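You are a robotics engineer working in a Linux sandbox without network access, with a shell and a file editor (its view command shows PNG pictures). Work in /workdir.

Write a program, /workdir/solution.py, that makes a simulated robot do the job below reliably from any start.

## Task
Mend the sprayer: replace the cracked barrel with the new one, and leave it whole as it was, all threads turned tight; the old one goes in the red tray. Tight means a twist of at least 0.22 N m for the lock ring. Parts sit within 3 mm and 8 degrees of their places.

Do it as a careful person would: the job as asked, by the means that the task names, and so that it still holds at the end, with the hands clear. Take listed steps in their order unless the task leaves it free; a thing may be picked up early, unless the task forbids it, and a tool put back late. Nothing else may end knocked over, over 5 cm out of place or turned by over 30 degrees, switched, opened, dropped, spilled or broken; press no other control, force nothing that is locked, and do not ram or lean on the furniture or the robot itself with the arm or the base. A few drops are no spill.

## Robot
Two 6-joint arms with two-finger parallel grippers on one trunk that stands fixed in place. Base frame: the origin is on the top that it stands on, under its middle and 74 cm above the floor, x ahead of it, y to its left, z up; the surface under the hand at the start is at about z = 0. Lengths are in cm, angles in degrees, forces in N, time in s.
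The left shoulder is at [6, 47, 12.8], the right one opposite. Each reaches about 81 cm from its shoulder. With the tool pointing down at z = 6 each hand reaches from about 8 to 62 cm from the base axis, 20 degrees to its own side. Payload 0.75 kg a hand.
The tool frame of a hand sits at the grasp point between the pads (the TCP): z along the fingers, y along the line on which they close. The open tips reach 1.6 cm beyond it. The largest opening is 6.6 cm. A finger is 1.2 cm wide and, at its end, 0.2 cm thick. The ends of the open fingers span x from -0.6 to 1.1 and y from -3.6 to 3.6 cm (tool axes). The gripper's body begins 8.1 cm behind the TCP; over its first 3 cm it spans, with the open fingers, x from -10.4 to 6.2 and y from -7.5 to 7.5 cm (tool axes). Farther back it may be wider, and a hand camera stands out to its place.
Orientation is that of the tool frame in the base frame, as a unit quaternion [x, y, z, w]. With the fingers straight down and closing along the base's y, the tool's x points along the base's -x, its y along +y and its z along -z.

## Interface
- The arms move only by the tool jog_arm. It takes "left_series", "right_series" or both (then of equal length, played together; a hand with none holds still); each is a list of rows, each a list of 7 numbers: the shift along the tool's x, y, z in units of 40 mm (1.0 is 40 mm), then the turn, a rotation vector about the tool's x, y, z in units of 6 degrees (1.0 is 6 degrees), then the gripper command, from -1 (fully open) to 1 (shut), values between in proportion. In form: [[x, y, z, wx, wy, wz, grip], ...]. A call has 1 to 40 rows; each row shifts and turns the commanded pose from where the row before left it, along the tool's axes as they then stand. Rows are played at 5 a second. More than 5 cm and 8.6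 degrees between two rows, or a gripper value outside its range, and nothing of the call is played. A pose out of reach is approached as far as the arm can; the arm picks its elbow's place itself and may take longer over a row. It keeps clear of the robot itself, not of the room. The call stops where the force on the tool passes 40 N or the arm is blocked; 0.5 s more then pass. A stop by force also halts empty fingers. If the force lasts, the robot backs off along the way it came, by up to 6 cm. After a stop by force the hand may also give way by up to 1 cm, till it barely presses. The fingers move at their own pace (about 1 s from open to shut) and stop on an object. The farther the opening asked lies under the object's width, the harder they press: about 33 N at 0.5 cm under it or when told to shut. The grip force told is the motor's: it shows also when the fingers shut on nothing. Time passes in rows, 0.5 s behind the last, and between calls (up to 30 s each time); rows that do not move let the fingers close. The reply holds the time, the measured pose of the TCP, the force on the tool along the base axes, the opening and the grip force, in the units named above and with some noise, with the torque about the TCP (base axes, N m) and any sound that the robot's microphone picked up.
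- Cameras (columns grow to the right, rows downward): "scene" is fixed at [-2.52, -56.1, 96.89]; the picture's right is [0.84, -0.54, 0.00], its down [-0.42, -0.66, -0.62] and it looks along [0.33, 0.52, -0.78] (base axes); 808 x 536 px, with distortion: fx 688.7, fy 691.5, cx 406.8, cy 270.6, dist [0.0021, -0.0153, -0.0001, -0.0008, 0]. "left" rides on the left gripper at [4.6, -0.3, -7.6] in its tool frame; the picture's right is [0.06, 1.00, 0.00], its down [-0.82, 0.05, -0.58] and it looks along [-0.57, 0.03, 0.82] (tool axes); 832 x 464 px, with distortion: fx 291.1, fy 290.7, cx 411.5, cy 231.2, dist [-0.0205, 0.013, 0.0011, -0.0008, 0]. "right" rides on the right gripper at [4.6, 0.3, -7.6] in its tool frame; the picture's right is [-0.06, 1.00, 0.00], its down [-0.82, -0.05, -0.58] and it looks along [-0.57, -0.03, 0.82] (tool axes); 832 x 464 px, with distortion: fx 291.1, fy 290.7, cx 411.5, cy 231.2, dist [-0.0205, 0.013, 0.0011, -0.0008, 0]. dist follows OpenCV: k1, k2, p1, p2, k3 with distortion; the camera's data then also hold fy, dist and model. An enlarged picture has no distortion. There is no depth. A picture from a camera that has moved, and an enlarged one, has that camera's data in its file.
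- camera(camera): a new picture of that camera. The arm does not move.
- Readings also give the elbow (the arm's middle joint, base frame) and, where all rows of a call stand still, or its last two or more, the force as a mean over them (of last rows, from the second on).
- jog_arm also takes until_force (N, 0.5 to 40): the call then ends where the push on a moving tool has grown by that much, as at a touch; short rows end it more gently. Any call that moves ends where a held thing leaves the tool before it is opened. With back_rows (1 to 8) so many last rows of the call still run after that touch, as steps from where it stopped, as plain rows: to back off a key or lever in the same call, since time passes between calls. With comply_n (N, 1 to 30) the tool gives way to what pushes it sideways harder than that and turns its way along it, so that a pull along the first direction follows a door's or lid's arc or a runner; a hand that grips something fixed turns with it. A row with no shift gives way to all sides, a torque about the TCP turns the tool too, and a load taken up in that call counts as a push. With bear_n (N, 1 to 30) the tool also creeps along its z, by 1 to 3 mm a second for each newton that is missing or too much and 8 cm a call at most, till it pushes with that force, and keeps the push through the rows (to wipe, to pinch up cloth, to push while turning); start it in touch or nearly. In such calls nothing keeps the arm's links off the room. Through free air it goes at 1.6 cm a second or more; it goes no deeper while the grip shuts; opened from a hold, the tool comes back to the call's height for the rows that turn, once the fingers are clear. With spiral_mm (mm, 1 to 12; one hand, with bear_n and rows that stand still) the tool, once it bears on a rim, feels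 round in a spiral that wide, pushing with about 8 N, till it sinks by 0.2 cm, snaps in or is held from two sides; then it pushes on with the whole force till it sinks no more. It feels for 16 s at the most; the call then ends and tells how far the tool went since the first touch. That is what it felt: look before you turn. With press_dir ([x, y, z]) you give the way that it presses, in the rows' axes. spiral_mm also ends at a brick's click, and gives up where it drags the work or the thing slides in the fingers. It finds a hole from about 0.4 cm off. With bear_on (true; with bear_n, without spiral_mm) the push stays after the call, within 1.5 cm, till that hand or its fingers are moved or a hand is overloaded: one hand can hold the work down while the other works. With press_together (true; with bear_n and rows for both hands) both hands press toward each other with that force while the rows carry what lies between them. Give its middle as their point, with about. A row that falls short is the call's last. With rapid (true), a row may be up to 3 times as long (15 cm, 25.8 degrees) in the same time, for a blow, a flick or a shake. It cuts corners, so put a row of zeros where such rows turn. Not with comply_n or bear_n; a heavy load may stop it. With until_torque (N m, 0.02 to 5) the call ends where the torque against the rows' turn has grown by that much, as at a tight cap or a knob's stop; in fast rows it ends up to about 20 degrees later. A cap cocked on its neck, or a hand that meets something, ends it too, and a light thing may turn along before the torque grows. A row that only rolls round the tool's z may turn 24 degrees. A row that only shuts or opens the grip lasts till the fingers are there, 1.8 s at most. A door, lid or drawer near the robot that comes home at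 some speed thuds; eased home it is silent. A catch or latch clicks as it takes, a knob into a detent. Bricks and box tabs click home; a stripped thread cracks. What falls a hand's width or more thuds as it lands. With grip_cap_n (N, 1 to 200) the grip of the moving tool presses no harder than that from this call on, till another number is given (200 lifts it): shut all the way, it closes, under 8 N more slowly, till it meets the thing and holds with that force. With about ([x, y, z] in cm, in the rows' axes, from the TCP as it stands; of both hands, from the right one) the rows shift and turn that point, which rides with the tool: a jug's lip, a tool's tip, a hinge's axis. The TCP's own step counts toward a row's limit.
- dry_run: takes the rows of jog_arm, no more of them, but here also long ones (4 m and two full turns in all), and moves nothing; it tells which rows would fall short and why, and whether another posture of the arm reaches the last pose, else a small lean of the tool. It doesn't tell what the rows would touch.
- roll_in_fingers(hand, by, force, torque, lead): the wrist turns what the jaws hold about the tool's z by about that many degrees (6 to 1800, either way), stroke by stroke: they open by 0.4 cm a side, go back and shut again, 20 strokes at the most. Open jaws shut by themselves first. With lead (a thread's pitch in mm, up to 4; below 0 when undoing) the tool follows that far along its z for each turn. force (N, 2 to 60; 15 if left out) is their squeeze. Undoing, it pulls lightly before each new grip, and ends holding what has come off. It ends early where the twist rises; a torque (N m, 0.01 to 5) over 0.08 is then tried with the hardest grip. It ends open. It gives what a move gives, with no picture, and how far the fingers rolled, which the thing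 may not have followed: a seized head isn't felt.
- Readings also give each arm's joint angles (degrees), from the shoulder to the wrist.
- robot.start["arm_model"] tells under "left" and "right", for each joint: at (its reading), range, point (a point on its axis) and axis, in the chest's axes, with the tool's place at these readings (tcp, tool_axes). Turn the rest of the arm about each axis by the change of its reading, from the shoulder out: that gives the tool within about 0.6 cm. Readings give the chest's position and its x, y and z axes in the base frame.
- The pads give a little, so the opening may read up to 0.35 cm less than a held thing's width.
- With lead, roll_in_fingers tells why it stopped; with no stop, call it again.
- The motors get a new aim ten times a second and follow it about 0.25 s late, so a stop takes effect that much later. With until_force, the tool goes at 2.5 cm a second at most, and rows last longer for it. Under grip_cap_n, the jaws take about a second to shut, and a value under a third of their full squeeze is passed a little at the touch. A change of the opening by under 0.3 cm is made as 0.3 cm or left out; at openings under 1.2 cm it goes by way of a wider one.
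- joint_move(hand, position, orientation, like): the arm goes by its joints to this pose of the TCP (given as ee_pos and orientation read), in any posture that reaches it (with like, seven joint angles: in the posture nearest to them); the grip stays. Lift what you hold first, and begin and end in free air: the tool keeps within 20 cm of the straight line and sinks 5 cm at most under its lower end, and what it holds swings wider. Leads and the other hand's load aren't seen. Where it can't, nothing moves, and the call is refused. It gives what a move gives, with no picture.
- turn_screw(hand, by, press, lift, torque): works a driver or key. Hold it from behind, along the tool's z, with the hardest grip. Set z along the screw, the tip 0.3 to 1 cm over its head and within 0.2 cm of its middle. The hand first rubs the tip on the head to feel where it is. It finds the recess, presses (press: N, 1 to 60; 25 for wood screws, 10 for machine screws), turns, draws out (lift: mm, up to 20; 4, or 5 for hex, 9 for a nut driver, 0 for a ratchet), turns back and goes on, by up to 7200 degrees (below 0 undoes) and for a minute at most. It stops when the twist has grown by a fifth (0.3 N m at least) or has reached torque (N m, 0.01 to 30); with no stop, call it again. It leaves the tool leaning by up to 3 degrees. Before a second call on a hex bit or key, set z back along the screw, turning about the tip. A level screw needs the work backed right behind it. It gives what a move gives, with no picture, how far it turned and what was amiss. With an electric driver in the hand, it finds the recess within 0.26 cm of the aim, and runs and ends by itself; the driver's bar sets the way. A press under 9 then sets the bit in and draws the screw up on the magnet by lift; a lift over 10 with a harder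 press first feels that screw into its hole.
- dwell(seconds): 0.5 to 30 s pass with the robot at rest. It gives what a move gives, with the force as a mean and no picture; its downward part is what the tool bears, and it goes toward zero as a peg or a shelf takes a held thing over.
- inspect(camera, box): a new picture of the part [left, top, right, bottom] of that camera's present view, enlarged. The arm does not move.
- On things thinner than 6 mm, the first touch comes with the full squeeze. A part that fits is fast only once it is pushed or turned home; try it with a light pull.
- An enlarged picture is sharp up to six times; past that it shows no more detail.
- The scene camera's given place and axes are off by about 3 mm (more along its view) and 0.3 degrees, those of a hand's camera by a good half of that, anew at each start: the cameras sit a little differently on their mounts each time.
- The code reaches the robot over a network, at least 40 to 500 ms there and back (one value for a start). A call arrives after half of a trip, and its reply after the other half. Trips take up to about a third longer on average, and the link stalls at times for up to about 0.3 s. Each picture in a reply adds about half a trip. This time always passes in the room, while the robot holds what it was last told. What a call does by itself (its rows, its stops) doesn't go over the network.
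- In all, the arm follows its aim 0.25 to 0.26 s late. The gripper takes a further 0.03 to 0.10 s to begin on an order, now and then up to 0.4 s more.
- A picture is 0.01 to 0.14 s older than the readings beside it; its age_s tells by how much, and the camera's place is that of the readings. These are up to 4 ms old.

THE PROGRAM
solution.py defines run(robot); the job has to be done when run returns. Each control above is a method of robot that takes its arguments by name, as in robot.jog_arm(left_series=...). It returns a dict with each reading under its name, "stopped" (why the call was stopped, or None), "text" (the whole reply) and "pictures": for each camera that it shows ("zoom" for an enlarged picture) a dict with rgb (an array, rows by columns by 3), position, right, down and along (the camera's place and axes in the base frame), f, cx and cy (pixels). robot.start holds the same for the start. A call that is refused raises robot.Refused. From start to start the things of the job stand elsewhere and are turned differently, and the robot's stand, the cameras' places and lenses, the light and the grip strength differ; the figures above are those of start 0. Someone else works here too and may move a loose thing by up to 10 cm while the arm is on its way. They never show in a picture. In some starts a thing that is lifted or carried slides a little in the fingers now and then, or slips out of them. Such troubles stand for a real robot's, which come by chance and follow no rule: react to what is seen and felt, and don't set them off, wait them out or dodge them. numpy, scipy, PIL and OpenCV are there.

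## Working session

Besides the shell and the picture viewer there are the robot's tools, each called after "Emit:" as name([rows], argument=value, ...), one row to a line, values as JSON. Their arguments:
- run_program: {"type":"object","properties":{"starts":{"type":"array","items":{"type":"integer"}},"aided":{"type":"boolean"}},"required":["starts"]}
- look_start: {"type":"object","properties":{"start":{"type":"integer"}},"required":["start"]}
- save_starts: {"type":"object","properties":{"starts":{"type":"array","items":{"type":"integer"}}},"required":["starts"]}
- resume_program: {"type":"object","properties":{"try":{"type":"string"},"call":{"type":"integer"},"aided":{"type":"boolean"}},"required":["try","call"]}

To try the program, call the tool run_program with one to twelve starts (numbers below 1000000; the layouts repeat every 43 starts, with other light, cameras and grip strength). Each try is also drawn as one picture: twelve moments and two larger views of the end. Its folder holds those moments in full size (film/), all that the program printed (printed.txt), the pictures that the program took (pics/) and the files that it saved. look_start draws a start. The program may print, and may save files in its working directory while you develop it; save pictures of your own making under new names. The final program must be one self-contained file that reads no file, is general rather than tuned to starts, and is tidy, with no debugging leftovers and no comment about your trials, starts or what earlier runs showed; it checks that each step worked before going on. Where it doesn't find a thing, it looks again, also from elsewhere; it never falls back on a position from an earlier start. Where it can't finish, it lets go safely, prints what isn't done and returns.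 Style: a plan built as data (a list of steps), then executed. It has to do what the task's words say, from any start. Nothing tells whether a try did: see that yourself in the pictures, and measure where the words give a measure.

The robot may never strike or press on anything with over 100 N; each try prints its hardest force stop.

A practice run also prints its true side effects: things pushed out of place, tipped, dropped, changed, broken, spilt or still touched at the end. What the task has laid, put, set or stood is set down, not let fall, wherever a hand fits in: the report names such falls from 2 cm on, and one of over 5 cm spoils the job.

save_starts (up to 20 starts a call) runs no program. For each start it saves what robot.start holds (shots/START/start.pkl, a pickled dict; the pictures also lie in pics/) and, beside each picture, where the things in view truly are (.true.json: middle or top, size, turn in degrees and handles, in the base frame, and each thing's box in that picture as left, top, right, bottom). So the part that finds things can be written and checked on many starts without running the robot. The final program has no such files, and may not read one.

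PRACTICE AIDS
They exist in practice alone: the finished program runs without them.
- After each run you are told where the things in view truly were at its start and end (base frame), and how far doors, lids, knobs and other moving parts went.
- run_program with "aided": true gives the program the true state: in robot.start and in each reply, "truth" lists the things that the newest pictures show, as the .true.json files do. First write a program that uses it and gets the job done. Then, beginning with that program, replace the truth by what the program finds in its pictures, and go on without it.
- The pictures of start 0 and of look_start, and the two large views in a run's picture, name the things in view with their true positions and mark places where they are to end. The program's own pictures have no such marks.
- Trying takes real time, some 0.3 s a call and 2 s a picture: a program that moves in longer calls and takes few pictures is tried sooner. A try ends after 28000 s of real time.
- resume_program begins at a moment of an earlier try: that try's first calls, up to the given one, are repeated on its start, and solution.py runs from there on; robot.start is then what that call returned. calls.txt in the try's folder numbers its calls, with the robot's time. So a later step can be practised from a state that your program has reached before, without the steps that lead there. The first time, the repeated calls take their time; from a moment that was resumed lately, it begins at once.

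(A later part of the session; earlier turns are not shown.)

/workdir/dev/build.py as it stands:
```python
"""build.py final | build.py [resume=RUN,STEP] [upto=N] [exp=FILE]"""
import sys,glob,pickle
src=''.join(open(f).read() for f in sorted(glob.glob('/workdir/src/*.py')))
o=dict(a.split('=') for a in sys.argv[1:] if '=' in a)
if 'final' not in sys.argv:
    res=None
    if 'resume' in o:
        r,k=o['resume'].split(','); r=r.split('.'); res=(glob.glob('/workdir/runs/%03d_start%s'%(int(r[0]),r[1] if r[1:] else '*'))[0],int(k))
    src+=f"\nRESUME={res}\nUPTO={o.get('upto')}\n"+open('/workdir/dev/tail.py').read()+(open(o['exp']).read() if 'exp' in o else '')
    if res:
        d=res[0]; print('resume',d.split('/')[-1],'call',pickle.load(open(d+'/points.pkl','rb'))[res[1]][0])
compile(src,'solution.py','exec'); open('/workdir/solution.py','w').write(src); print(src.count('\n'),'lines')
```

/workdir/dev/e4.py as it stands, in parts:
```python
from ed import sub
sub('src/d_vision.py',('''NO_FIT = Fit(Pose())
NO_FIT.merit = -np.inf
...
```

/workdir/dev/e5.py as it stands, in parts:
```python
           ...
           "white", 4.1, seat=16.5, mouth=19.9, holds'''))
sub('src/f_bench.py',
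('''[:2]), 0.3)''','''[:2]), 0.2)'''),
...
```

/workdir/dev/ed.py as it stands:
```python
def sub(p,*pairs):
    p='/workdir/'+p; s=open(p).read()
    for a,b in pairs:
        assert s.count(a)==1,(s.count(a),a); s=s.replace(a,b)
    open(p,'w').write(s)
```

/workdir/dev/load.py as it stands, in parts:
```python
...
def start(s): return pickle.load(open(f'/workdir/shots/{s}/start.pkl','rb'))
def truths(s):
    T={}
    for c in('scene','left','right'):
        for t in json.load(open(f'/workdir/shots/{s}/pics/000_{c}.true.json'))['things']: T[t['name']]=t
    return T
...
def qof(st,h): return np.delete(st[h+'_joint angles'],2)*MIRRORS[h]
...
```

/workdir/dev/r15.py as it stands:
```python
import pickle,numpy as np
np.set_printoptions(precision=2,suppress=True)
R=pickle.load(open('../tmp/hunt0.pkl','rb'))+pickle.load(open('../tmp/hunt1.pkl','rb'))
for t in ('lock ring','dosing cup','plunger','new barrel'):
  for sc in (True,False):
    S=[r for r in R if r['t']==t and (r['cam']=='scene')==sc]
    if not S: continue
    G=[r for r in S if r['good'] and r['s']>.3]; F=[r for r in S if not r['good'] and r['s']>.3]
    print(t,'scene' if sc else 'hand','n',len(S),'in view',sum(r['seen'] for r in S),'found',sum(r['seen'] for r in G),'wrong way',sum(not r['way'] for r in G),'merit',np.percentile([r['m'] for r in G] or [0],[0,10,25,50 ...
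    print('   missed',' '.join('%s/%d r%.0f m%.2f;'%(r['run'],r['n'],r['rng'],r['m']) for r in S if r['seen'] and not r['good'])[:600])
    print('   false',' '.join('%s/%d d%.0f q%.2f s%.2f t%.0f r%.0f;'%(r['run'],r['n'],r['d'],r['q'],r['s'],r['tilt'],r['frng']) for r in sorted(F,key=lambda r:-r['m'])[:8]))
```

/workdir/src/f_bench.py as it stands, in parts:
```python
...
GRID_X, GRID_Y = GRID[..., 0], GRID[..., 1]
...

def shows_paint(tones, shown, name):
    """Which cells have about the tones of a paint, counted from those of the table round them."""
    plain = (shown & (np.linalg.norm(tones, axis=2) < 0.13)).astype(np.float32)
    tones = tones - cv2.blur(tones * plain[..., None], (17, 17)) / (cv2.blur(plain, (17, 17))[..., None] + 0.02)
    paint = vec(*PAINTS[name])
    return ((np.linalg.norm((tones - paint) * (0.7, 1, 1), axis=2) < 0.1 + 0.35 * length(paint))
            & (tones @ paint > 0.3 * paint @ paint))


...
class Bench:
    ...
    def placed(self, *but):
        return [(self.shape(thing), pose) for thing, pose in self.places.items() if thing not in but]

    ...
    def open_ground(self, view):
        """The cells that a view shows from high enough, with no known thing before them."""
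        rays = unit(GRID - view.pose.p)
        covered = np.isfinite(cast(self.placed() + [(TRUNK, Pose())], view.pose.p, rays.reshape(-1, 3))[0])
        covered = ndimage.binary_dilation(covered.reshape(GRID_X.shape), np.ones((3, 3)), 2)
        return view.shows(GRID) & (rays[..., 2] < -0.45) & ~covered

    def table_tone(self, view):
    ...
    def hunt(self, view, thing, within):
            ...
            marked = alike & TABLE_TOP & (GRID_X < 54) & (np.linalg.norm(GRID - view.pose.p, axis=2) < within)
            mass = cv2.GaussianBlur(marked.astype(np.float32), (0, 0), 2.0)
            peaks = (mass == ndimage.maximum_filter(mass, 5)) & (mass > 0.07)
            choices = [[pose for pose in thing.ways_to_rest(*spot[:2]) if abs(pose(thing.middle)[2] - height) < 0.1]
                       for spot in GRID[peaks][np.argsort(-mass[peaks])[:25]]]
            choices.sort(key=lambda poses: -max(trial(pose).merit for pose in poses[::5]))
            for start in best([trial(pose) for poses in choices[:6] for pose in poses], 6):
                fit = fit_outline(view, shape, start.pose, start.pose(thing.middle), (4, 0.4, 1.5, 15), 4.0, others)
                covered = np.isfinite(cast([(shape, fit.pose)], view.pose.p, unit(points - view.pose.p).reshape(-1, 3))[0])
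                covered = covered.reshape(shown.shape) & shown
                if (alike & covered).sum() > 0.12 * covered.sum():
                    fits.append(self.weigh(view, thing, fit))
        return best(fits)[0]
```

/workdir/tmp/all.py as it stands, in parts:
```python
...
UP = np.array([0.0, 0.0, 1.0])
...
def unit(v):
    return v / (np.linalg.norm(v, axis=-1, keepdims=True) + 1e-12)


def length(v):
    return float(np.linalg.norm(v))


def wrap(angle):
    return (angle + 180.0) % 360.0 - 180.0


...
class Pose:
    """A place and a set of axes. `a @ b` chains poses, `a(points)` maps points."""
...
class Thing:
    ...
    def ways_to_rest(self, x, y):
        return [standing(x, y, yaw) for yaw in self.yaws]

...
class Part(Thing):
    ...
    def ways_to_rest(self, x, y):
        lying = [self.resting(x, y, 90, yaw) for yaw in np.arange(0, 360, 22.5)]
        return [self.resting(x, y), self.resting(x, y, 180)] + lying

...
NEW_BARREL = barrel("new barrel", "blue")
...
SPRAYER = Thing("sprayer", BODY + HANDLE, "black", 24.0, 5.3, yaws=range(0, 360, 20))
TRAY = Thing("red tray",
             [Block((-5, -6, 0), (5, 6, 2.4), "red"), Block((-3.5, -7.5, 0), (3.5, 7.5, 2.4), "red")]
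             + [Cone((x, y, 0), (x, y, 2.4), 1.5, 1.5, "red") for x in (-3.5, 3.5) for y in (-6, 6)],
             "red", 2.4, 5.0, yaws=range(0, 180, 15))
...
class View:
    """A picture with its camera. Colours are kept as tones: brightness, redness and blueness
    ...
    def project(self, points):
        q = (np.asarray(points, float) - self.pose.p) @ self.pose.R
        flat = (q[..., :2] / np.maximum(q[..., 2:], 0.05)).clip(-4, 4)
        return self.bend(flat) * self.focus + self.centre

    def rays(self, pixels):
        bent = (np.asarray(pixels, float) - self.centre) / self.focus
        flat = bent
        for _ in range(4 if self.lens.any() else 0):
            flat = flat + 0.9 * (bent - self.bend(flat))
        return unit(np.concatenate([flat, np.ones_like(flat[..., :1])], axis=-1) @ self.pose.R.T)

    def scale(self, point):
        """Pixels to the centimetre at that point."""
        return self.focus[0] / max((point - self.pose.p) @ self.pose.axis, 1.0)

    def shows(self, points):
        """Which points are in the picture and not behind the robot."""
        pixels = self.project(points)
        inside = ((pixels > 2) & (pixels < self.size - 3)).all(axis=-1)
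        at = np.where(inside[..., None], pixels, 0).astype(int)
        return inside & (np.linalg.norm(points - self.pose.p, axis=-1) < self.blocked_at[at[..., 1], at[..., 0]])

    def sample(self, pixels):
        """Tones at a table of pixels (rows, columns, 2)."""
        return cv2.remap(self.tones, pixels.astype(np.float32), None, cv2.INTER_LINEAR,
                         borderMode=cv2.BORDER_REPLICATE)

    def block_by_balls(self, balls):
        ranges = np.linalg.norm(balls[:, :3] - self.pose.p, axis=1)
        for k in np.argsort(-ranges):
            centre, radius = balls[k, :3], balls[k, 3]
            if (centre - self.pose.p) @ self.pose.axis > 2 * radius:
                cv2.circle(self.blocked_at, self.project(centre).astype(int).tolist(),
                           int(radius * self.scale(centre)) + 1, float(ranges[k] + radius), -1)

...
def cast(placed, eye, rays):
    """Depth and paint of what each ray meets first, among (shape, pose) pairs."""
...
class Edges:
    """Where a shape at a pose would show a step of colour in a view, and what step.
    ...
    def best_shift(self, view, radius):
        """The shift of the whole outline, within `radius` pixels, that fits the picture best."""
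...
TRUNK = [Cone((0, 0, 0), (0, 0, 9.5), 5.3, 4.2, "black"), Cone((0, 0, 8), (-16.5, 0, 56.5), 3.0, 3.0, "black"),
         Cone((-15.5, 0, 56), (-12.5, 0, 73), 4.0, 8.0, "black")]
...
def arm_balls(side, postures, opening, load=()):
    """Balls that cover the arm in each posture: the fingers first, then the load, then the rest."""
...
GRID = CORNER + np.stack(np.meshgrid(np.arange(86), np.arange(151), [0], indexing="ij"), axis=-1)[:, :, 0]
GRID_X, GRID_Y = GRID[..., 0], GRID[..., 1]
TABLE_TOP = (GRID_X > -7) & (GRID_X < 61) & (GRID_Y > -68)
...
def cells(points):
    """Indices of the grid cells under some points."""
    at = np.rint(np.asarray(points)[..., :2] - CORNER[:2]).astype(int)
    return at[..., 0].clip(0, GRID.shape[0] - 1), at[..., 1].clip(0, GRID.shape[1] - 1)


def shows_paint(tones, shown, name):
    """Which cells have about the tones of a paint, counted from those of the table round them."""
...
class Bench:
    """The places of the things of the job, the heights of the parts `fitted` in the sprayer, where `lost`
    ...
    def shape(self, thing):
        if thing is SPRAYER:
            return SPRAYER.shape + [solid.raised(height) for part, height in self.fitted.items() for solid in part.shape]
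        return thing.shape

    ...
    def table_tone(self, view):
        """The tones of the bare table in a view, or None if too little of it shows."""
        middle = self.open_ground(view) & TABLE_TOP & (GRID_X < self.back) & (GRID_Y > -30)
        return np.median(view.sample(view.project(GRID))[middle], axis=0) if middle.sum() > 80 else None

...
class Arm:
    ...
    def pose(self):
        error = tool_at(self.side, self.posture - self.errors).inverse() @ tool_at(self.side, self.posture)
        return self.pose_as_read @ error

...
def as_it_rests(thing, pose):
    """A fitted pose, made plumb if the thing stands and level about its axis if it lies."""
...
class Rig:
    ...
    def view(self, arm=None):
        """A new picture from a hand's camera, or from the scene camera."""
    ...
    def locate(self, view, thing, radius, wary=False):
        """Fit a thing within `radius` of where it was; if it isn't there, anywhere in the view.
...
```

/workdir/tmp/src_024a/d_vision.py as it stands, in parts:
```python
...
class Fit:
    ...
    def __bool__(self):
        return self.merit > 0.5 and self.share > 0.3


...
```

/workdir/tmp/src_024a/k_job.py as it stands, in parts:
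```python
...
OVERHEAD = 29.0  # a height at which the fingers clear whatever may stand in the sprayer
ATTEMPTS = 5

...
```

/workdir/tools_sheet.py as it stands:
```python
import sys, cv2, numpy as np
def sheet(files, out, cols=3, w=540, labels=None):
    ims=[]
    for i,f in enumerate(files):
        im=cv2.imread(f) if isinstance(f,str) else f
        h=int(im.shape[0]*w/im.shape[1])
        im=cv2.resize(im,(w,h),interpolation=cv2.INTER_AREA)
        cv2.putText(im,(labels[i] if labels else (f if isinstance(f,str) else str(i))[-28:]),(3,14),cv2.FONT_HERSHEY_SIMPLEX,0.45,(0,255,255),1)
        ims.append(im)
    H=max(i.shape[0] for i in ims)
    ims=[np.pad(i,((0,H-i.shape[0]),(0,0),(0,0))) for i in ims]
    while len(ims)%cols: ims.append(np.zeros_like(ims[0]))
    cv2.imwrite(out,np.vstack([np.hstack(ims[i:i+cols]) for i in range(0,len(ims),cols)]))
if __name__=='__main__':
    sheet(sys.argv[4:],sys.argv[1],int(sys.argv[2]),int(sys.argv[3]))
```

```bash
cd /workdir/dev; cat load.py | head -40; ls; (python3 r14.py 0 &  python3 r14.py 1; wait); python3 r15.py
```

```text
import glob,pickle,sys,json,time
sys.path.insert(0,'/workdir')
def source(upto='z'):
    return ''.join(open(f).read() for f in sorted(glob.glob('/workdir/src/*.py')) if f.split('/')[-1][0]<=upto)
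open('/workdir/tmp/all.py','w').write(source())
exec(compile(source(),'/workdir/tmp/all.py','exec'))
np.set_printoptions(precision=2,suppress=True,linewidth=170)
from tools_sheet import sheet
def log(n): return pickle.load(open(glob.glob(f'/workdir/runs/{n:03d}_*')[0]+'/log.pkl','rb'))
def start(s): return pickle.load(open(f'/workdir/shots/{s}/start.pkl','rb'))
def truths(s):
    T={}
    for c in('scene','left','right'):
        for t in json.load(open(f'/workdir/shots/{s}/pics/000_{c}.true.json'))['things']: T[t['name']]=t
    return T
def draw(view,items,crop=True,size=540,others=()):
    im=view.rgb[:,:,::-1].copy(); m=view.blocked_at<999; im[m]=im[m]//4*3+np.array([40,0,0],np.uint8)
    E=[Edges(view,s,p,others,step=.2) for s,p in items]; px=np.vstack([e.pixels for e in E]+[np.zeros((0,2))])
    lo,hi=(px.min(0),px.max(0)) if crop and len(px) else (np.zeros(2),view.size)
    mid=(lo+hi)/2; w=max(hi[0]-lo[0],(hi[1]-lo[1])*1.33)*(1.15 if crop else 1)+8; k=size/w
    M=np.array([[k,0,size/2-k*mid[0]],[0,k,size*.375-k*mid[1]]]); im=cv2.warpAffine(im,M,(size,int(size*.75)),flags=cv2.INTER_CUBIC)
    for u in px@M[:,:2].T+M[:,2]: cv2.circle(im,(int(u[0]*8),int(u[1]*8)),7 if crop else 4,(0,255,0),-1,cv2.LINE_AA,3)
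    return im
def truth(e,name):
    for t in e['truth'] or []:
        if t['name']==name: return t
def qof(st,h): return np.delete(st[h+'_joint angles'],2)*MIRRORS[h]
def tool(st,h): return Pose(st[h+'_ee_pos'],Rotation.from_quat(st[h+'_orientation']).as_matrix())
def draw2(view,shape,pose,size=540,others=()):
    im=view.rgb[:,:,::-1].copy(); im=(255*(im/255.)**.7).astype(np.uint8)
    e=Edges(view,shape,pose,others); px=e.pixels
    scale=view.scale(pose(e.points).mean(axis=0)); tight=max(1.2,.07*scale)
    off,clear=e.offsets(view,2*tight,max(1.5,.05*scale))
    lo,hi=px.min(0),px.max(0); mid=(lo+hi)/2; w=max(hi[0]-lo[0],(hi[1]-lo[1])*1.33)*1.15+8; k=size/w
    M=np.array([[k,0,size/2-k*mid[0]],[0,k,size*.375-k*mid[1]]]); im=cv2.warpAffine(im,M,(size,int(size*.75)),flags=cv2.INTER_CUBIC)
    for u,o,c in zip(px@M[:,:2].T+M[:,2],off,clear):
        col=(0,0,255) if c<.2 else (0,255,255) if c<.6 else (255,0,255) if abs(o)>1.3*tight else (0,255,0)
        cv2.circle(im,(int(u[0]*8),int(u[1]*8)),10,col,-1,cv2.LINE_AA,3)
    return im
__pycache__
build.py
cam.py
cl.py
ds.py
ds2.py
dsl.py
e1.py
e2.py
e3.py
e4.py
e5.py
ed.py
fits.py
kin.py
leaf.py
lib0.py
load.py
mock.py
r1.py
r10.py
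r11.py
r12.py
r13.py
r14.py
r15.py
r16.py
r17.py
r18.py
r2.py
r3.py
r4.py
r5.py
r6.py
r7.py
r8.py
r9.py
show.py
t1.py
t10.py
t11.py
t12.py
t13.py
t14.py
t2.py
t20.py
t21.py
t22.py
t23.py
t24.py
t3.py
t4.py
t5.py
t6.py
t7.py
t8.py
t9.py
tail.py
tune.py
x20.py
x22.py
lock ring hand n 132 in view 45 found 44 wrong way 0 merit [0.81 0.84 0.86 0.88] false [0.83] n>.5 1 dt 2.1
   missed 21.5/172 r17 m0.83;
   false 21.5/172 d4 q0.93 s1.00 t1 r16;
dosing cup hand n 189 in view 83 found 66 wrong way 1 merit [0.71 0.86 0.89 0.91] false [0.71] n>.5 1 dt 1.6
   missed 21.13/168 r32 m0.00; 21.3/231 r17 m0.00; 23.19/149 r34 m0.00; 23.19/176 r18 m0.00; 23.15/112 r48 m0.00; 23.19/86 r42 m0.00; 21.1/290 r36 m0.00; 21.15/147 r28 m0.00; 21.2/150 r27 m0.00; 21.9/318 r38 m0.00; 23.14/197 r19 m0.00; 23.4/134 r22 m0.00; 23.50/129 r20 m0.00; 23.50/182 r18 m0.00; 21.15/100 r48 m0.00; 21.4/267 r43 m0.00; 23.14/250 r66 m0.00;
   false 21.4/362 d19 q0.88 s0.83 t107 r40;
plunger hand n 51 in view 20 found 17 wrong way 0 merit [0.84 0.84 0.87 0.89] false [] n>.5 0 dt 1.0
   missed 21.12/176 r28 m0.00; 23.16/213 r16 m0.00; 23.53/193 r55 m0.00;
   false 
new barrel hand n 74 in view 48 found 38 wrong way 0 merit [0.75 0.84 0.87 0.9 ] false [] n>.5 0 dt 0.7
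   missed 21.13/166 r38 m0.00; 21.17/9 r74 m0.00; 23.17/159 r38 m0.00; 21.0/34 r31 m0.00; 21.17/55 r52 m0.00; 23.19/34 r39 m0.00; 23.16/9 r56 m0.00; 21.2/34 r55 m0.00; 21.9/34 r44 m0.00; 23.14/7 r41 m0.00;
   false 
```

```bash
cd /workdir/dev; cat > r19.py <<'E'
"""initial scene hunts on the saved starts"""
import os,sys
os.environ['OMP_NUM_THREADS']='1'; os.environ['OPENBLAS_NUM_THREADS']='1'
from load import *
class FR(Rig):
    def __init__(s): s.bench=Bench(); s.arms=[]
N={SPRAYER:'hand sprayer',TRAY:'red tray',NEW_BARREL:'barrel'}
for n in eval(sys.argv[1]):
    st=start(n); T=truths(n); r=FR(); v=View(st['pictures']['scene'])
    for h in('left','right'): v.block_by_balls(arm_balls(h,qof(st,h),6.6)[0]+(0,0,0,.6))
    o=[]
    for t in N:
        t0=time.time(); f=r.locate(v,t,3.)
        if f: r.bench.places[t]=as_it_rests(t,f.pose)
        tr=T.get(N[t]); d=length((f.pose(t.middle)-tr['centre'])[:2]) if tr else -1
        o.append('%s %s m%.2f s%.2f d%.1f dy%.0f t%.0f/%s %.1fs'%(t.name[-6:],'ok' if f else '--',f.merit,f.share,d,wrap(f.pose.yaw-tr['yaw']) if tr else 0,f.pose.tilt,tr and tr.get('tilt'),time.time()-t0))
    print(n,' | '.join(o),flush=True)
E
(python3 r19.py "range(0,10)" > ../tmp/m1.txt & python3 r19.py "range(10,20)" > ../tmp/m2.txt; wait); cat ../tmp/m1.txt ../tmp/m2.txt
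```

```text
0 prayer ok m0.93 s1.00 d0.8 dy0 t0/0 6.1s | d tray ok m0.98 s0.75 d0.5 dy-179 t4/0 0.8s | barrel ok m1.00 s1.00 d0.5 dy-38 t1/0 0.8s
1 prayer ok m0.92 s1.00 d0.6 dy0 t0/0 6.3s | d tray ok m1.00 s0.83 d1.8 dy-179 t4/0 1.0s | barrel ok m0.99 s1.00 d1.1 dy-162 t2/0 0.8s
2 prayer ok m0.96 s0.82 d0.1 dy0 t0/0 5.4s | d tray ok m1.00 s1.00 d0.9 dy0 t4/0 0.5s | barrel ok m0.92 s1.00 d0.8 dy79 t1/0 0.7s
3 prayer ok m0.95 s1.00 d0.3 dy0 t0/0 6.5s | d tray ok m0.97 s0.61 d0.6 dy180 t2/0 0.6s | barrel ok m1.00 s1.00 d1.0 dy68 t2/0 0.7s
4 prayer ok m0.94 s1.00 d0.4 dy-0 t0/0 5.4s | d tray ok m0.73 s0.33 d-1.0 dy0 t1/None 0.5s | barrel ok m0.99 s1.00 d0.8 dy42 t1/0 0.5s
5 prayer ok m0.91 s1.00 d0.8 dy-0 t0/0 6.0s | d tray ok m0.99 s0.83 d1.5 dy-179 t4/0 0.9s | barrel ok m0.75 s1.00 d1.5 dy82 t93/87 1.9s
10 prayer ok m0.86 s0.83 d0.9 dy0 t0/0 4.9s | d tray ok m0.97 s0.83 d0.9 dy-179 t3/0 1.0s | barrel ok m0.94 s1.00 d0.6 dy-7 t1/0 0.9s
11 prayer ok m0.93 s1.00 d0.5 dy0 t1/0 6.6s | d tray ok m0.96 s0.71 d-1.0 dy0 t3/None 0.7s | barrel ok m0.77 s0.55 d0.6 dy-24 t3/0 1.3s
12 prayer ok m0.93 s1.00 d1.7 dy0 t0/0 6.5s | d tray -- m0.00 s0.00 d-1.0 dy0 t0/None 0.7s | barrel ok m0.82 s0.43 d2.3 dy96 t4/0 1.7s
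13 prayer ok m0.96 s1.00 d0.5 dy-0 t0/0 4.9s | d tray ok m0.99 s1.00 d1.4 dy180 t5/0 0.6s | barrel ok m0.92 s1.00 d0.7 dy73 t1/0 0.6s
14 prayer ok m0.93 s1.00 d0.3 dy0 t0/0 5.0s | d tray ok m0.99 s1.00 d0.9 dy179 t5/0 0.7s | barrel ok m0.92 s1.00 d0.3 dy-109 t1/0 0.7sTraceback (most recent call last):
  File "/workdir/dev/r19.py", line 14, in <module>
    if f: r.bench.places[t]=as_it_rests(t,f.pose)
       ^
TypeError: __bool__ should return bool, returned numpy.bool
Traceback (most recent call last):
  File "/workdir/dev/r19.py", line 14, in <module>
    if f: r.bench.places[t]=as_it_rests(t,f.pose)
       ^
TypeError: __bool__ should return bool, returned numpy.bool
```

```bash
cd /workdir/dev; python3 - <<'E'
from ed import sub
sub('src/d_vision.py',('return self.merit > 0.5 and self.share > 0.3','return bool(self.merit > 0.5 and self.share > 0.3)'))
E
(python3 r19.py "range(6,10)" > ../tmp/m1.txt & python3 r19.py "range(15,20)" > ../tmp/m2.txt; wait); cat ../tmp/m1.txt ../tmp/m2.txt
```

```text
6 prayer -- m0.44 s1.00 d47.1 dy160 t1/0 5.5s | d tray ok m0.75 s1.00 d1.1 dy-180 t5/0 0.4s | barrel ok m0.76 s1.00 d1.0 dy129 t2/0 0.9s
7 prayer ok m0.91 s1.00 d0.5 dy0 t0/0 5.1s | d tray ok m0.81 s0.88 d0.7 dy-178 t3/0 0.8s | barrel ok m0.97 s0.94 d0.7 dy-112 t2/0 0.6s
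8 prayer ok m0.96 s1.00 d1.2 dy-0 t0/0 5.5s | d tray ok m0.78 s1.00 d1.0 dy180 t4/0 1.0s | barrel ok m1.00 s1.00 d0.8 dy165 t2/0 0.8s
9 prayer ok m0.90 s1.00 d0.5 dy-0 t0/0 5.6s | d tray ok m0.93 s0.70 d1.8 dy-180 t3/0 0.7s | barrel ok m0.87 s0.50 d0.7 dy-31 t5/0 0.7s
15 prayer -- m0.41 s1.00 d44.7 dy99 t2/0 7.4s | d tray ok m0.54 s1.00 d3.8 dy-138 t2/0 0.6s | barrel ok m0.73 s0.33 d0.6 dy-177 t2/0 1.2s
16 prayer ok m0.93 s1.00 d0.4 dy1 t1/0 6.4s | d tray ok m0.92 s1.00 d0.8 dy-178 t6/0 0.8s | barrel ok m0.94 s1.00 d0.7 dy-89 t1/0 0.7s
17 prayer ok m0.98 s1.00 d0.5 dy0 t0/0 6.9s | d tray ok m0.95 s1.00 d1.3 dy180 t3/0 1.3s | barrel -- m0.59 s0.25 d0.5 dy98 t90/84 1.7s
18 prayer ok m0.92 s1.00 d0.2 dy-0 t0/0 5.5s | d tray ok m1.00 s1.00 d0.4 dy180 t1/0 1.4s | barrel ok m0.99 s1.00 d0.3 dy139 t1/0 0.7s
19 prayer ok m0.95 s1.00 d0.5 dy-0 t0/0 5.6s | d tray ok m1.00 s1.00 d1.3 dy-179 t4/0 0.6s | barrel ok m1.00 s1.00 d0.9 dy-142 t2/0 0.5s
```

```bash
cd /workdir/dev; cat > r20.py <<'E'
import os,sys
from load import *
ims=[]
for n in (6,15,12):
    st=start(n); T=truths(n); b=Bench(); view=v=View(st['pictures']['scene'])
    for h in('left','right'): v.block_by_balls(arm_balls(h,qof(st,h),6.6)[0]+(0,0,0,.6))
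    t=SPRAYER; c=np.array(T['hand sprayer']['centre']); table=b.table_tone(v); height=12; shape=b.shape(t)
    points = GRID + height * UP
    shown, tones = view.shows(points), view.sample(view.project(points)) - table
    alike = shown & shows_paint(tones, shown, t.paint)
    marked = alike & TABLE_TOP & (GRID_X < 54)
    mass = cv2.GaussianBlur(marked.astype(np.float32), (0, 0), 2.0)
    peaks = (mass == ndimage.maximum_filter(mass, 5)) & (mass > 0.07)
    im=v.rgb[:,:,::-1].copy()
    for u in v.project(points[marked]): cv2.circle(im,(int(u[0]),int(u[1])),1,(0,0,255),-1)
    print(n,'true',c,T['hand sprayer']['yaw'])
    for s in GRID[peaks][np.argsort(-mass[peaks])[:25]]:
        u=v.project(s+height*UP); cv2.circle(im,(int(u[0]),int(u[1])),5,(255,0,0),2)
        Q=[]
        for P in t.ways_to_rest(*s[:2]):
            E_=Edges(v,shape,P,(),step=.6); Q.append(E_.best_shift(v,4*v.scale(P(t.middle)))[1]*min(1,.4+E_.share) if len(E_)>9 else 0)
        print('   ',s,'d%.1f'%length((s-c)[:2]),'mass %.2f'%mass[cells(s)],'q5 %.2f'%max(Q[::5]),'q %.2f'%max(Q),np.argmax(Q)*20)
    ims.append(im)
sheet(ims,'/workdir/tmp/a.png',3,660,['6','15','12'])
E
python3 r20.py
```

```text
6 true [22.9 -5.7  7.9] -87.0
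    [ 3. 30.  0.] d40.9 mass 1.00 q5 0.37 q 0.44 60
    [ 2. 42.  0.] d52.1 mass 0.99 q5 0.39 q 0.44 80
    [-3. -7.  0.] d25.9 mass 0.90 q5 0.35 q 0.44 60
    [-1. 64.  0.] d73.7 mass 0.86 q5 0.32 q 0.33 80
    [-1. 68.  0.] d77.5 mass 0.86 q5 0.31 q 0.32 180
    [-1. 67.  0.] d76.5 mass 0.86 q5 0.31 q 0.32 180
    [-1. 63.  0.] d72.7 mass 0.86 q5 0.32 q 0.33 80
    [-1. 62.  0.] d71.8 mass 0.86 q5 0.32 q 0.33 80
    [-1. 69.  0.] d78.4 mass 0.86 q5 0.31 q 0.33 80
    [-1. 70.  0.] d79.4 mass 0.86 q5 0.30 q 0.33 80
    [-1. 71.  0.] d80.3 mass 0.86 q5 0.30 q 0.32 80
    [-1. 72.  0.] d81.3 mass 0.86 q5 0.30 q 0.32 80
    [ 0. 62.  0.] d71.5 mass 0.86 q5 0.32 q 0.33 80
    [-1. 75.  0.] d84.2 mass 0.86 q5 0.31 q 0.31 80
    [-1. 66.  0.] d75.6 mass 0.86 q5 0.32 q 0.33 80
    [-1. 65.  0.] d74.6 mass 0.86 q5 0.32 q 0.33 80
    [ 0. 67.  0.] d76.2 mass 0.86 q5 0.31 q 0.32 80
    [ 0. 68.  0.] d77.2 mass 0.86 q5 0.31 q 0.32 80
    [ 0. 69.  0.] d78.1 mass 0.86 q5 0.30 q 0.32 80
    [ 0. 70.  0.] d79.1 mass 0.86 q5 0.30 q 0.32 80
    [ 0. 63.  0.] d72.4 mass 0.86 q5 0.32 q 0.33 80
    [ 0. 64.  0.] d73.4 mass 0.86 q5 0.32 q 0.33 80
    [ 0. 65.  0.] d74.3 mass 0.86 q5 0.31 q 0.32 80
    [ 0. 66.  0.] d75.3 mass 0.86 q5 0.31 q 0.32 80
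    [ 0. 71.  0.] d80.0 mass 0.86 q5 0.30 q 0.32 80
15 true [17.6 -1.2  7.9] -19.0
    [ 2. 30.  0.] d34.9 mass 1.00 q5 0.34 q 0.39 80
    [ 4. 41.  0.] d44.3 mass 1.00 q5 0.35 q 0.40 60
    [-2. -7.  0.] d20.4 mass 0.92 q5 0.36 q 0.38 60
    [ 1. 70.  0.] d73.1 mass 0.86 q5 0.29 q 0.36 80
    [ 1. 72.  0.] d75.1 mass 0.86 q5 0.29 q 0.36 80
    [ 1. 73.  0.] d76.0 mass 0.86 q5 0.29 q 0.36 80
    [ 1. 74.  0.] d77.0 mass 0.86 q5 0.28 q 0.34 80
    [ 1. 69.  0.] d72.1 mass 0.86 q5 0.29 q 0.36 80
    [ 1. 75.  0.] d78.0 mass 0.86 q5 0.28 q 0.34 80
    [ 2. 69.  0.] d71.9 mass 0.86 q5 0.30 q 0.36 80
    [ 2. 70.  0.] d72.9 mass 0.86 q5 0.30 q 0.35 80
    [ 2. 71.  0.] d73.9 mass 0.86 q5 0.29 q 0.36 80
    [ 2. 73.  0.] d75.8 mass 0.86 q5 0.29 q 0.35 80
    [ 2. 72.  0.] d74.8 mass 0.86 q5 0.29 q 0.36 80
    [ 2. 74.  0.] d76.8 mass 0.86 q5 0.28 q 0.34 80
    [ 1. 71.  0.] d74.1 mass 0.86 q5 0.29 q 0.36 80
    [46. 71.  0.] d77.6 mass 0.86 q5 0.32 q 0.34 160
    [ 2. 75.  0.] d77.8 mass 0.86 q5 0.27 q 0.35 80
    [47. 72.  0.] d78.9 mass 0.86 q5 0.34 q 0.36 320
    [47. 71.  0.] d78.0 mass 0.86 q5 0.34 q 0.40 320
    [46. 75.  0.] d81.3 mass 0.86 q5 0.32 q 0.33 260
    [46. 74.  0.] d80.4 mass 0.86 q5 0.32 q 0.33 260
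    [46. 73.  0.] d79.4 mass 0.86 q5 0.33 q 0.34 260
    [47. 75.  0.] d81.7 mass 0.86 q5 0.33 q 0.33 260
    [47. 74.  0.] d80.7 mass 0.86 q5 0.33 q 0.34 260
12 true [30.2 -7.3  7.9] -149.0
    [  2. -32.   0.] d37.5 mass 1.00 q5 0.37 q 0.38 280
    [  0. -62.   0.] d62.5 mass 0.99 q5 0.36 q 0.41 280
    [ 38. -63.   0.] d56.2 mass 0.98 q5 0.46 q 0.48 160
    [ 6. 53.  0.] d65.0 mass 0.96 q5 0.46 q 0.46 300
    [ 1. 50.  0.] d64.3 mass 0.95 q5 0.50 q 0.50 300
    [-2.  7.  0.] d35.2 mass 0.91 q5 0.42 q 0.42 300
    [ 21. -58.   0.] d51.5 mass 0.84 q5 0.32 q 0.39 40
    [ 20. -64.   0.] d57.6 mass 0.69 q5 0.33 q 0.35 280
    [30. -7.  0.] d0.4 mass 0.61 q5 0.68 q 0.77 220
    [ 24. -49.   0.] d42.2 mass 0.60 q5 0.36 q 0.46 280
    [ 23. -10.   0.] d7.7 mass 0.46 q5 0.38 q 0.46 120
    [50. -5.  0.] d19.9 mass 0.42 q5 0.36 q 0.36 0
    [ 19. -26.   0.] d21.8 mass 0.41 q5 0.38 q 0.38 300
    [ 27. -15.   0.] d8.3 mass 0.38 q5 0.42 q 0.49 120
    [44.  0.  0.] d15.6 mass 0.34 q5 0.39 q 0.46 320
    [ 46. -26.   0.] d24.5 mass 0.28 q5 0.45 q 0.45 300
    [ 48. -20.   0.] d21.9 mass 0.25 q5 0.45 q 0.45 300
    [ 45. -36.   0.] d32.3 mass 0.21 q5 0.39 q 0.43 120
    [ 42. -40.   0.] d34.8 mass 0.17 q5 0.34 q 0.37 240
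    [22. 10.  0.] d19.1 mass 0.16 q5 0.46 q 0.46 300
    [46. 30.  0.] d40.5 mass 0.16 q5 0.26 q 0.42 80
    [24. 32.  0.] d39.8 mass 0.15 q5 0.31 q 0.31 320
    [ 52. -42.   0.] d41.0 mass 0.12 q5 0.54 q 0.54 300
    [19.  1.  0.] d13.9 mass 0.11 q5 0.34 q 0.36 260
    [ 50. -49.   0.] d46.2 mass 0.10 q5 0.67 q 0.67 300
```

View /workdir/tmp/a.png

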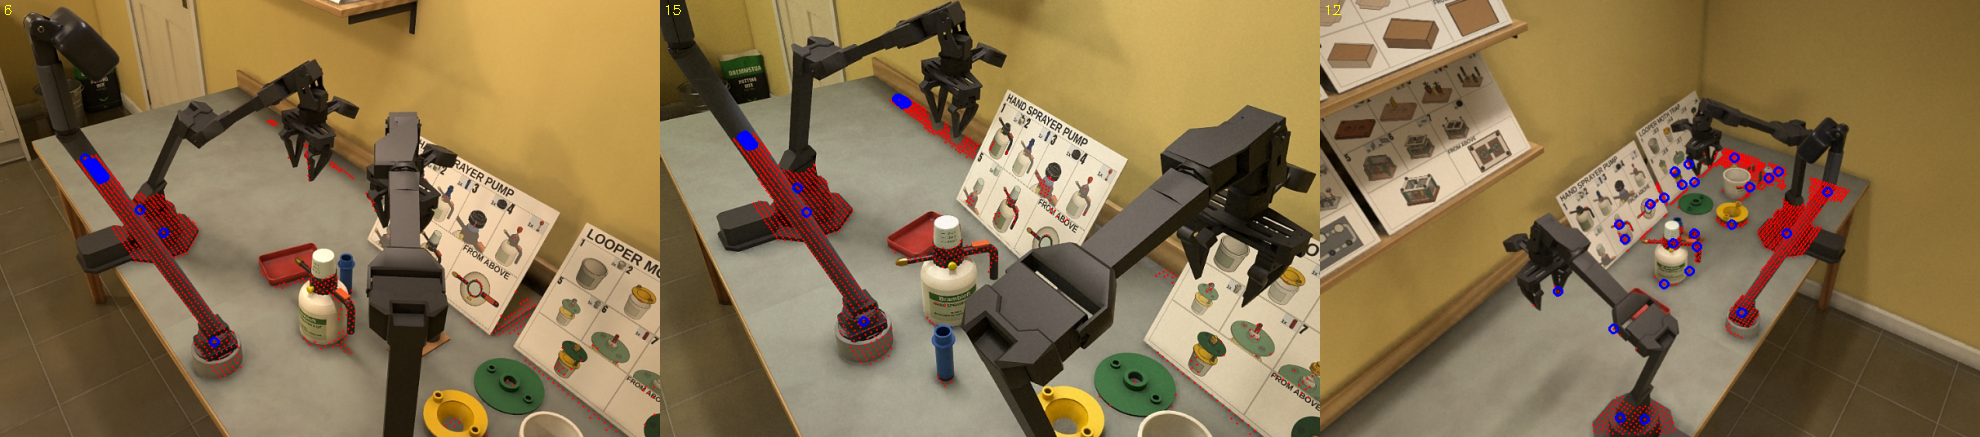

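```bash
cd /workdir/dev; python3 - <<'E'
from ed import sub
sub('src/f_bench.py',('''            shown, tones = view.shows(points), view.sample(view.project(points)) - table
            alike = shown & shows_paint(tones, shown, thing.paint)
''','''            shown = view.shows(points) & ~covers([(TRUNK, Pose())], view, points)
            alike = shown & shows_paint(view.sample(view.project(points)) - table, shown, thing.paint)
'''),('''            mass = cv2.GaussianBlur(marked.astype(np.float32), (0, 0), 2.0)
''','''            mass = cv2.GaussianBlur(marked.astype(float), (0, 0), 2.0) - 1e-5 * np.hypot(GRID_X - 30.1, GRID_Y - 0.3)
'''),('[:25]]','[:30]]'),
('''                covered = np.isfinite(cast([(shape, fit.pose)], view.pose.p, unit(points - view.pose.p).reshape(-1, 3))[0])
                covered = covered.reshape(shown.shape) & shown
''','''                covered = shown & covers([(shape, fit.pose)], view, points)
'''),
('''        rays = unit(GRID - view.pose.p)
        covered = np.isfinite(cast(self.placed() + [(TRUNK, Pose())], view.pose.p, rays.reshape(-1, 3))[0])
        covered = ndimage.binary_dilation(covered.reshape(GRID_X.shape), np.ones((3, 3)), 2)
        return view.shows(GRID) & (rays[..., 2] < -0.45) & ~covered
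''','''        covered = ndimage.binary_dilation(covers(self.placed() + [(TRUNK, Pose())], view, GRID), np.ones((3, 3)), 2)
        return view.shows(GRID) & (unit(GRID - view.pose.p)[..., 2] < -0.45) & ~covered
'''),
('''def shows_paint(''','''def covers(placed, view, points):
    """Which points are, in a view, in line with one of some placed shapes."""
    return np.isfinite(cast(placed, view.pose.p, unit(points - view.pose.p).reshape(-1, 3))[0]).reshape(points.shape[:-1])


def shows_paint('''))
E
(python3 r19.py "range(0,10)" > ../tmp/m1.txt & python3 r19.py "range(10,20)" > ../tmp/m2.txt; wait); cat ../tmp/m1.txt ../tmp/m2.txt
```

```text
0 prayer ok m0.93 s1.00 d0.8 dy0 t0/0 6.2s | d tray ok m0.98 s0.75 d0.5 dy-179 t4/0 0.8s | barrel ok m1.00 s1.00 d0.5 dy-38 t1/0 0.7s
1 prayer ok m0.92 s1.00 d0.6 dy-0 t0/0 5.0s | d tray ok m1.00 s0.83 d1.8 dy-179 t4/0 0.6s | barrel ok m0.99 s1.00 d1.1 dy-162 t2/0 0.6s
2 prayer ok m0.96 s0.82 d0.1 dy0 t0/0 4.9s | d tray ok m1.00 s1.00 d0.9 dy0 t4/0 0.7s | barrel ok m0.92 s1.00 d0.8 dy79 t1/0 0.8s
3 prayer ok m0.95 s1.00 d0.3 dy0 t0/0 6.1s | d tray ok m0.97 s0.61 d0.6 dy180 t2/0 0.5s | barrel ok m1.00 s1.00 d1.0 dy68 t2/0 0.5s
4 prayer ok m0.94 s1.00 d0.4 dy-0 t0/0 6.7s | d tray ok m0.73 s0.33 d-1.0 dy0 t1/None 0.6s | barrel ok m0.99 s1.00 d0.8 dy42 t1/0 0.6s
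5 prayer ok m0.91 s1.00 d0.8 dy-0 t0/0 6.8s | d tray ok m0.99 s0.83 d1.5 dy-179 t4/0 1.0s | barrel ok m0.75 s1.00 d1.5 dy82 t93/87 1.9s
6 prayer ok m0.89 s1.00 d1.2 dy-0 t0/0 6.0s | d tray ok m1.00 s0.74 d1.0 dy-180 t5/0 0.7s | barrel ok m0.90 s0.80 d1.4 dy129 t1/0 0.7s
7 prayer ok m0.91 s1.00 d0.5 dy0 t0/0 5.0s | d tray ok m0.81 s0.88 d0.7 dy-178 t3/0 0.7s | barrel ok m0.97 s0.94 d0.7 dy-112 t2/0 0.7s
8 prayer ok m0.96 s1.00 d1.2 dy-0 t0/0 6.4s | d tray ok m0.78 s1.00 d1.0 dy179 t4/0 0.9s | barrel ok m1.00 s1.00 d0.8 dy165 t2/0 0.8s
9 prayer ok m0.90 s1.00 d0.5 dy-0 t0/0 5.0s | d tray ok m0.93 s0.70 d1.8 dy-180 t3/0 0.8s | barrel ok m0.87 s0.50 d0.7 dy-31 t5/0 0.7s
10 prayer ok m0.86 s0.83 d0.9 dy0 t0/0 5.0s | d tray ok m0.97 s0.83 d0.9 dy-179 t3/0 0.9s | barrel ok m0.94 s1.00 d0.6 dy-7 t1/0 0.9s
11 prayer ok m0.93 s1.00 d0.5 dy0 t1/0 7.1s | d tray ok m0.96 s0.71 d-1.0 dy0 t3/None 0.6s | barrel ok m0.77 s0.55 d0.6 dy-24 t3/0 1.3s
12 prayer ok m0.93 s1.00 d1.7 dy0 t0/0 5.7s | d tray -- m0.00 s0.00 d-1.0 dy0 t0/None 0.6s | barrel ok m0.82 s0.43 d2.3 dy96 t4/0 1.4s
13 prayer ok m0.96 s1.00 d0.5 dy-0 t0/0 5.5s | d tray ok m0.99 s1.00 d1.4 dy180 t5/0 0.7s | barrel ok m0.92 s1.00 d0.7 dy73 t1/0 0.7s
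14 prayer ok m0.93 s1.00 d0.3 dy0 t0/0 8.0s | d tray ok m0.99 s1.00 d0.9 dy179 t5/0 1.0s | barrel ok m0.92 s1.00 d0.3 dy-109 t1/0 0.8s
15 prayer ok m0.90 s0.85 d0.3 dy0 t0/0 6.5s | d tray ok m0.86 s0.56 d1.0 dy-178 t2/0 0.9s | barrel ok m0.73 s0.33 d0.6 dy-177 t2/0 2.1s
16 prayer ok m0.93 s1.00 d0.4 dy1 t1/0 6.3s | d tray ok m0.92 s1.00 d0.8 dy-178 t6/0 0.9s | barrel ok m0.94 s1.00 d0.7 dy-89 t1/0 0.8s
17 prayer ok m0.98 s1.00 d0.5 dy0 t0/0 5.9s | d tray ok m0.95 s1.00 d1.3 dy180 t3/0 0.9s | barrel -- m0.59 s0.25 d0.5 dy98 t90/84 1.5s
18 prayer ok m0.92 s1.00 d0.2 dy-0 t0/0 5.2s | d tray ok m1.00 s1.00 d0.4 dy180 t1/0 0.7s | barrel ok m0.99 s1.00 d0.3 dy139 t1/0 0.5s
19 prayer ok m0.95 s1.00 d0.5 dy-0 t0/0 5.6s | d tray ok m1.00 s1.00 d1.3 dy-179 t4/0 0.9s | barrel ok m1.00 s1.00 d0.9 dy-142 t2/0 0.7s
```

```bash
cd /workdir/dev; sed -i 's/^ATTEMPTS = 5/ATTEMPTS = 6/' ../src/k_job.py; python3 build.py; rm -rf ../tmp/src_024a; cp -r ../src ../tmp/src_024; df -h /workdir | tail -1; du -sh ../runs
```

```text
2045 lines
/dev/vda        252G  5.8G   76G   8% /
3.3G	../runs
```

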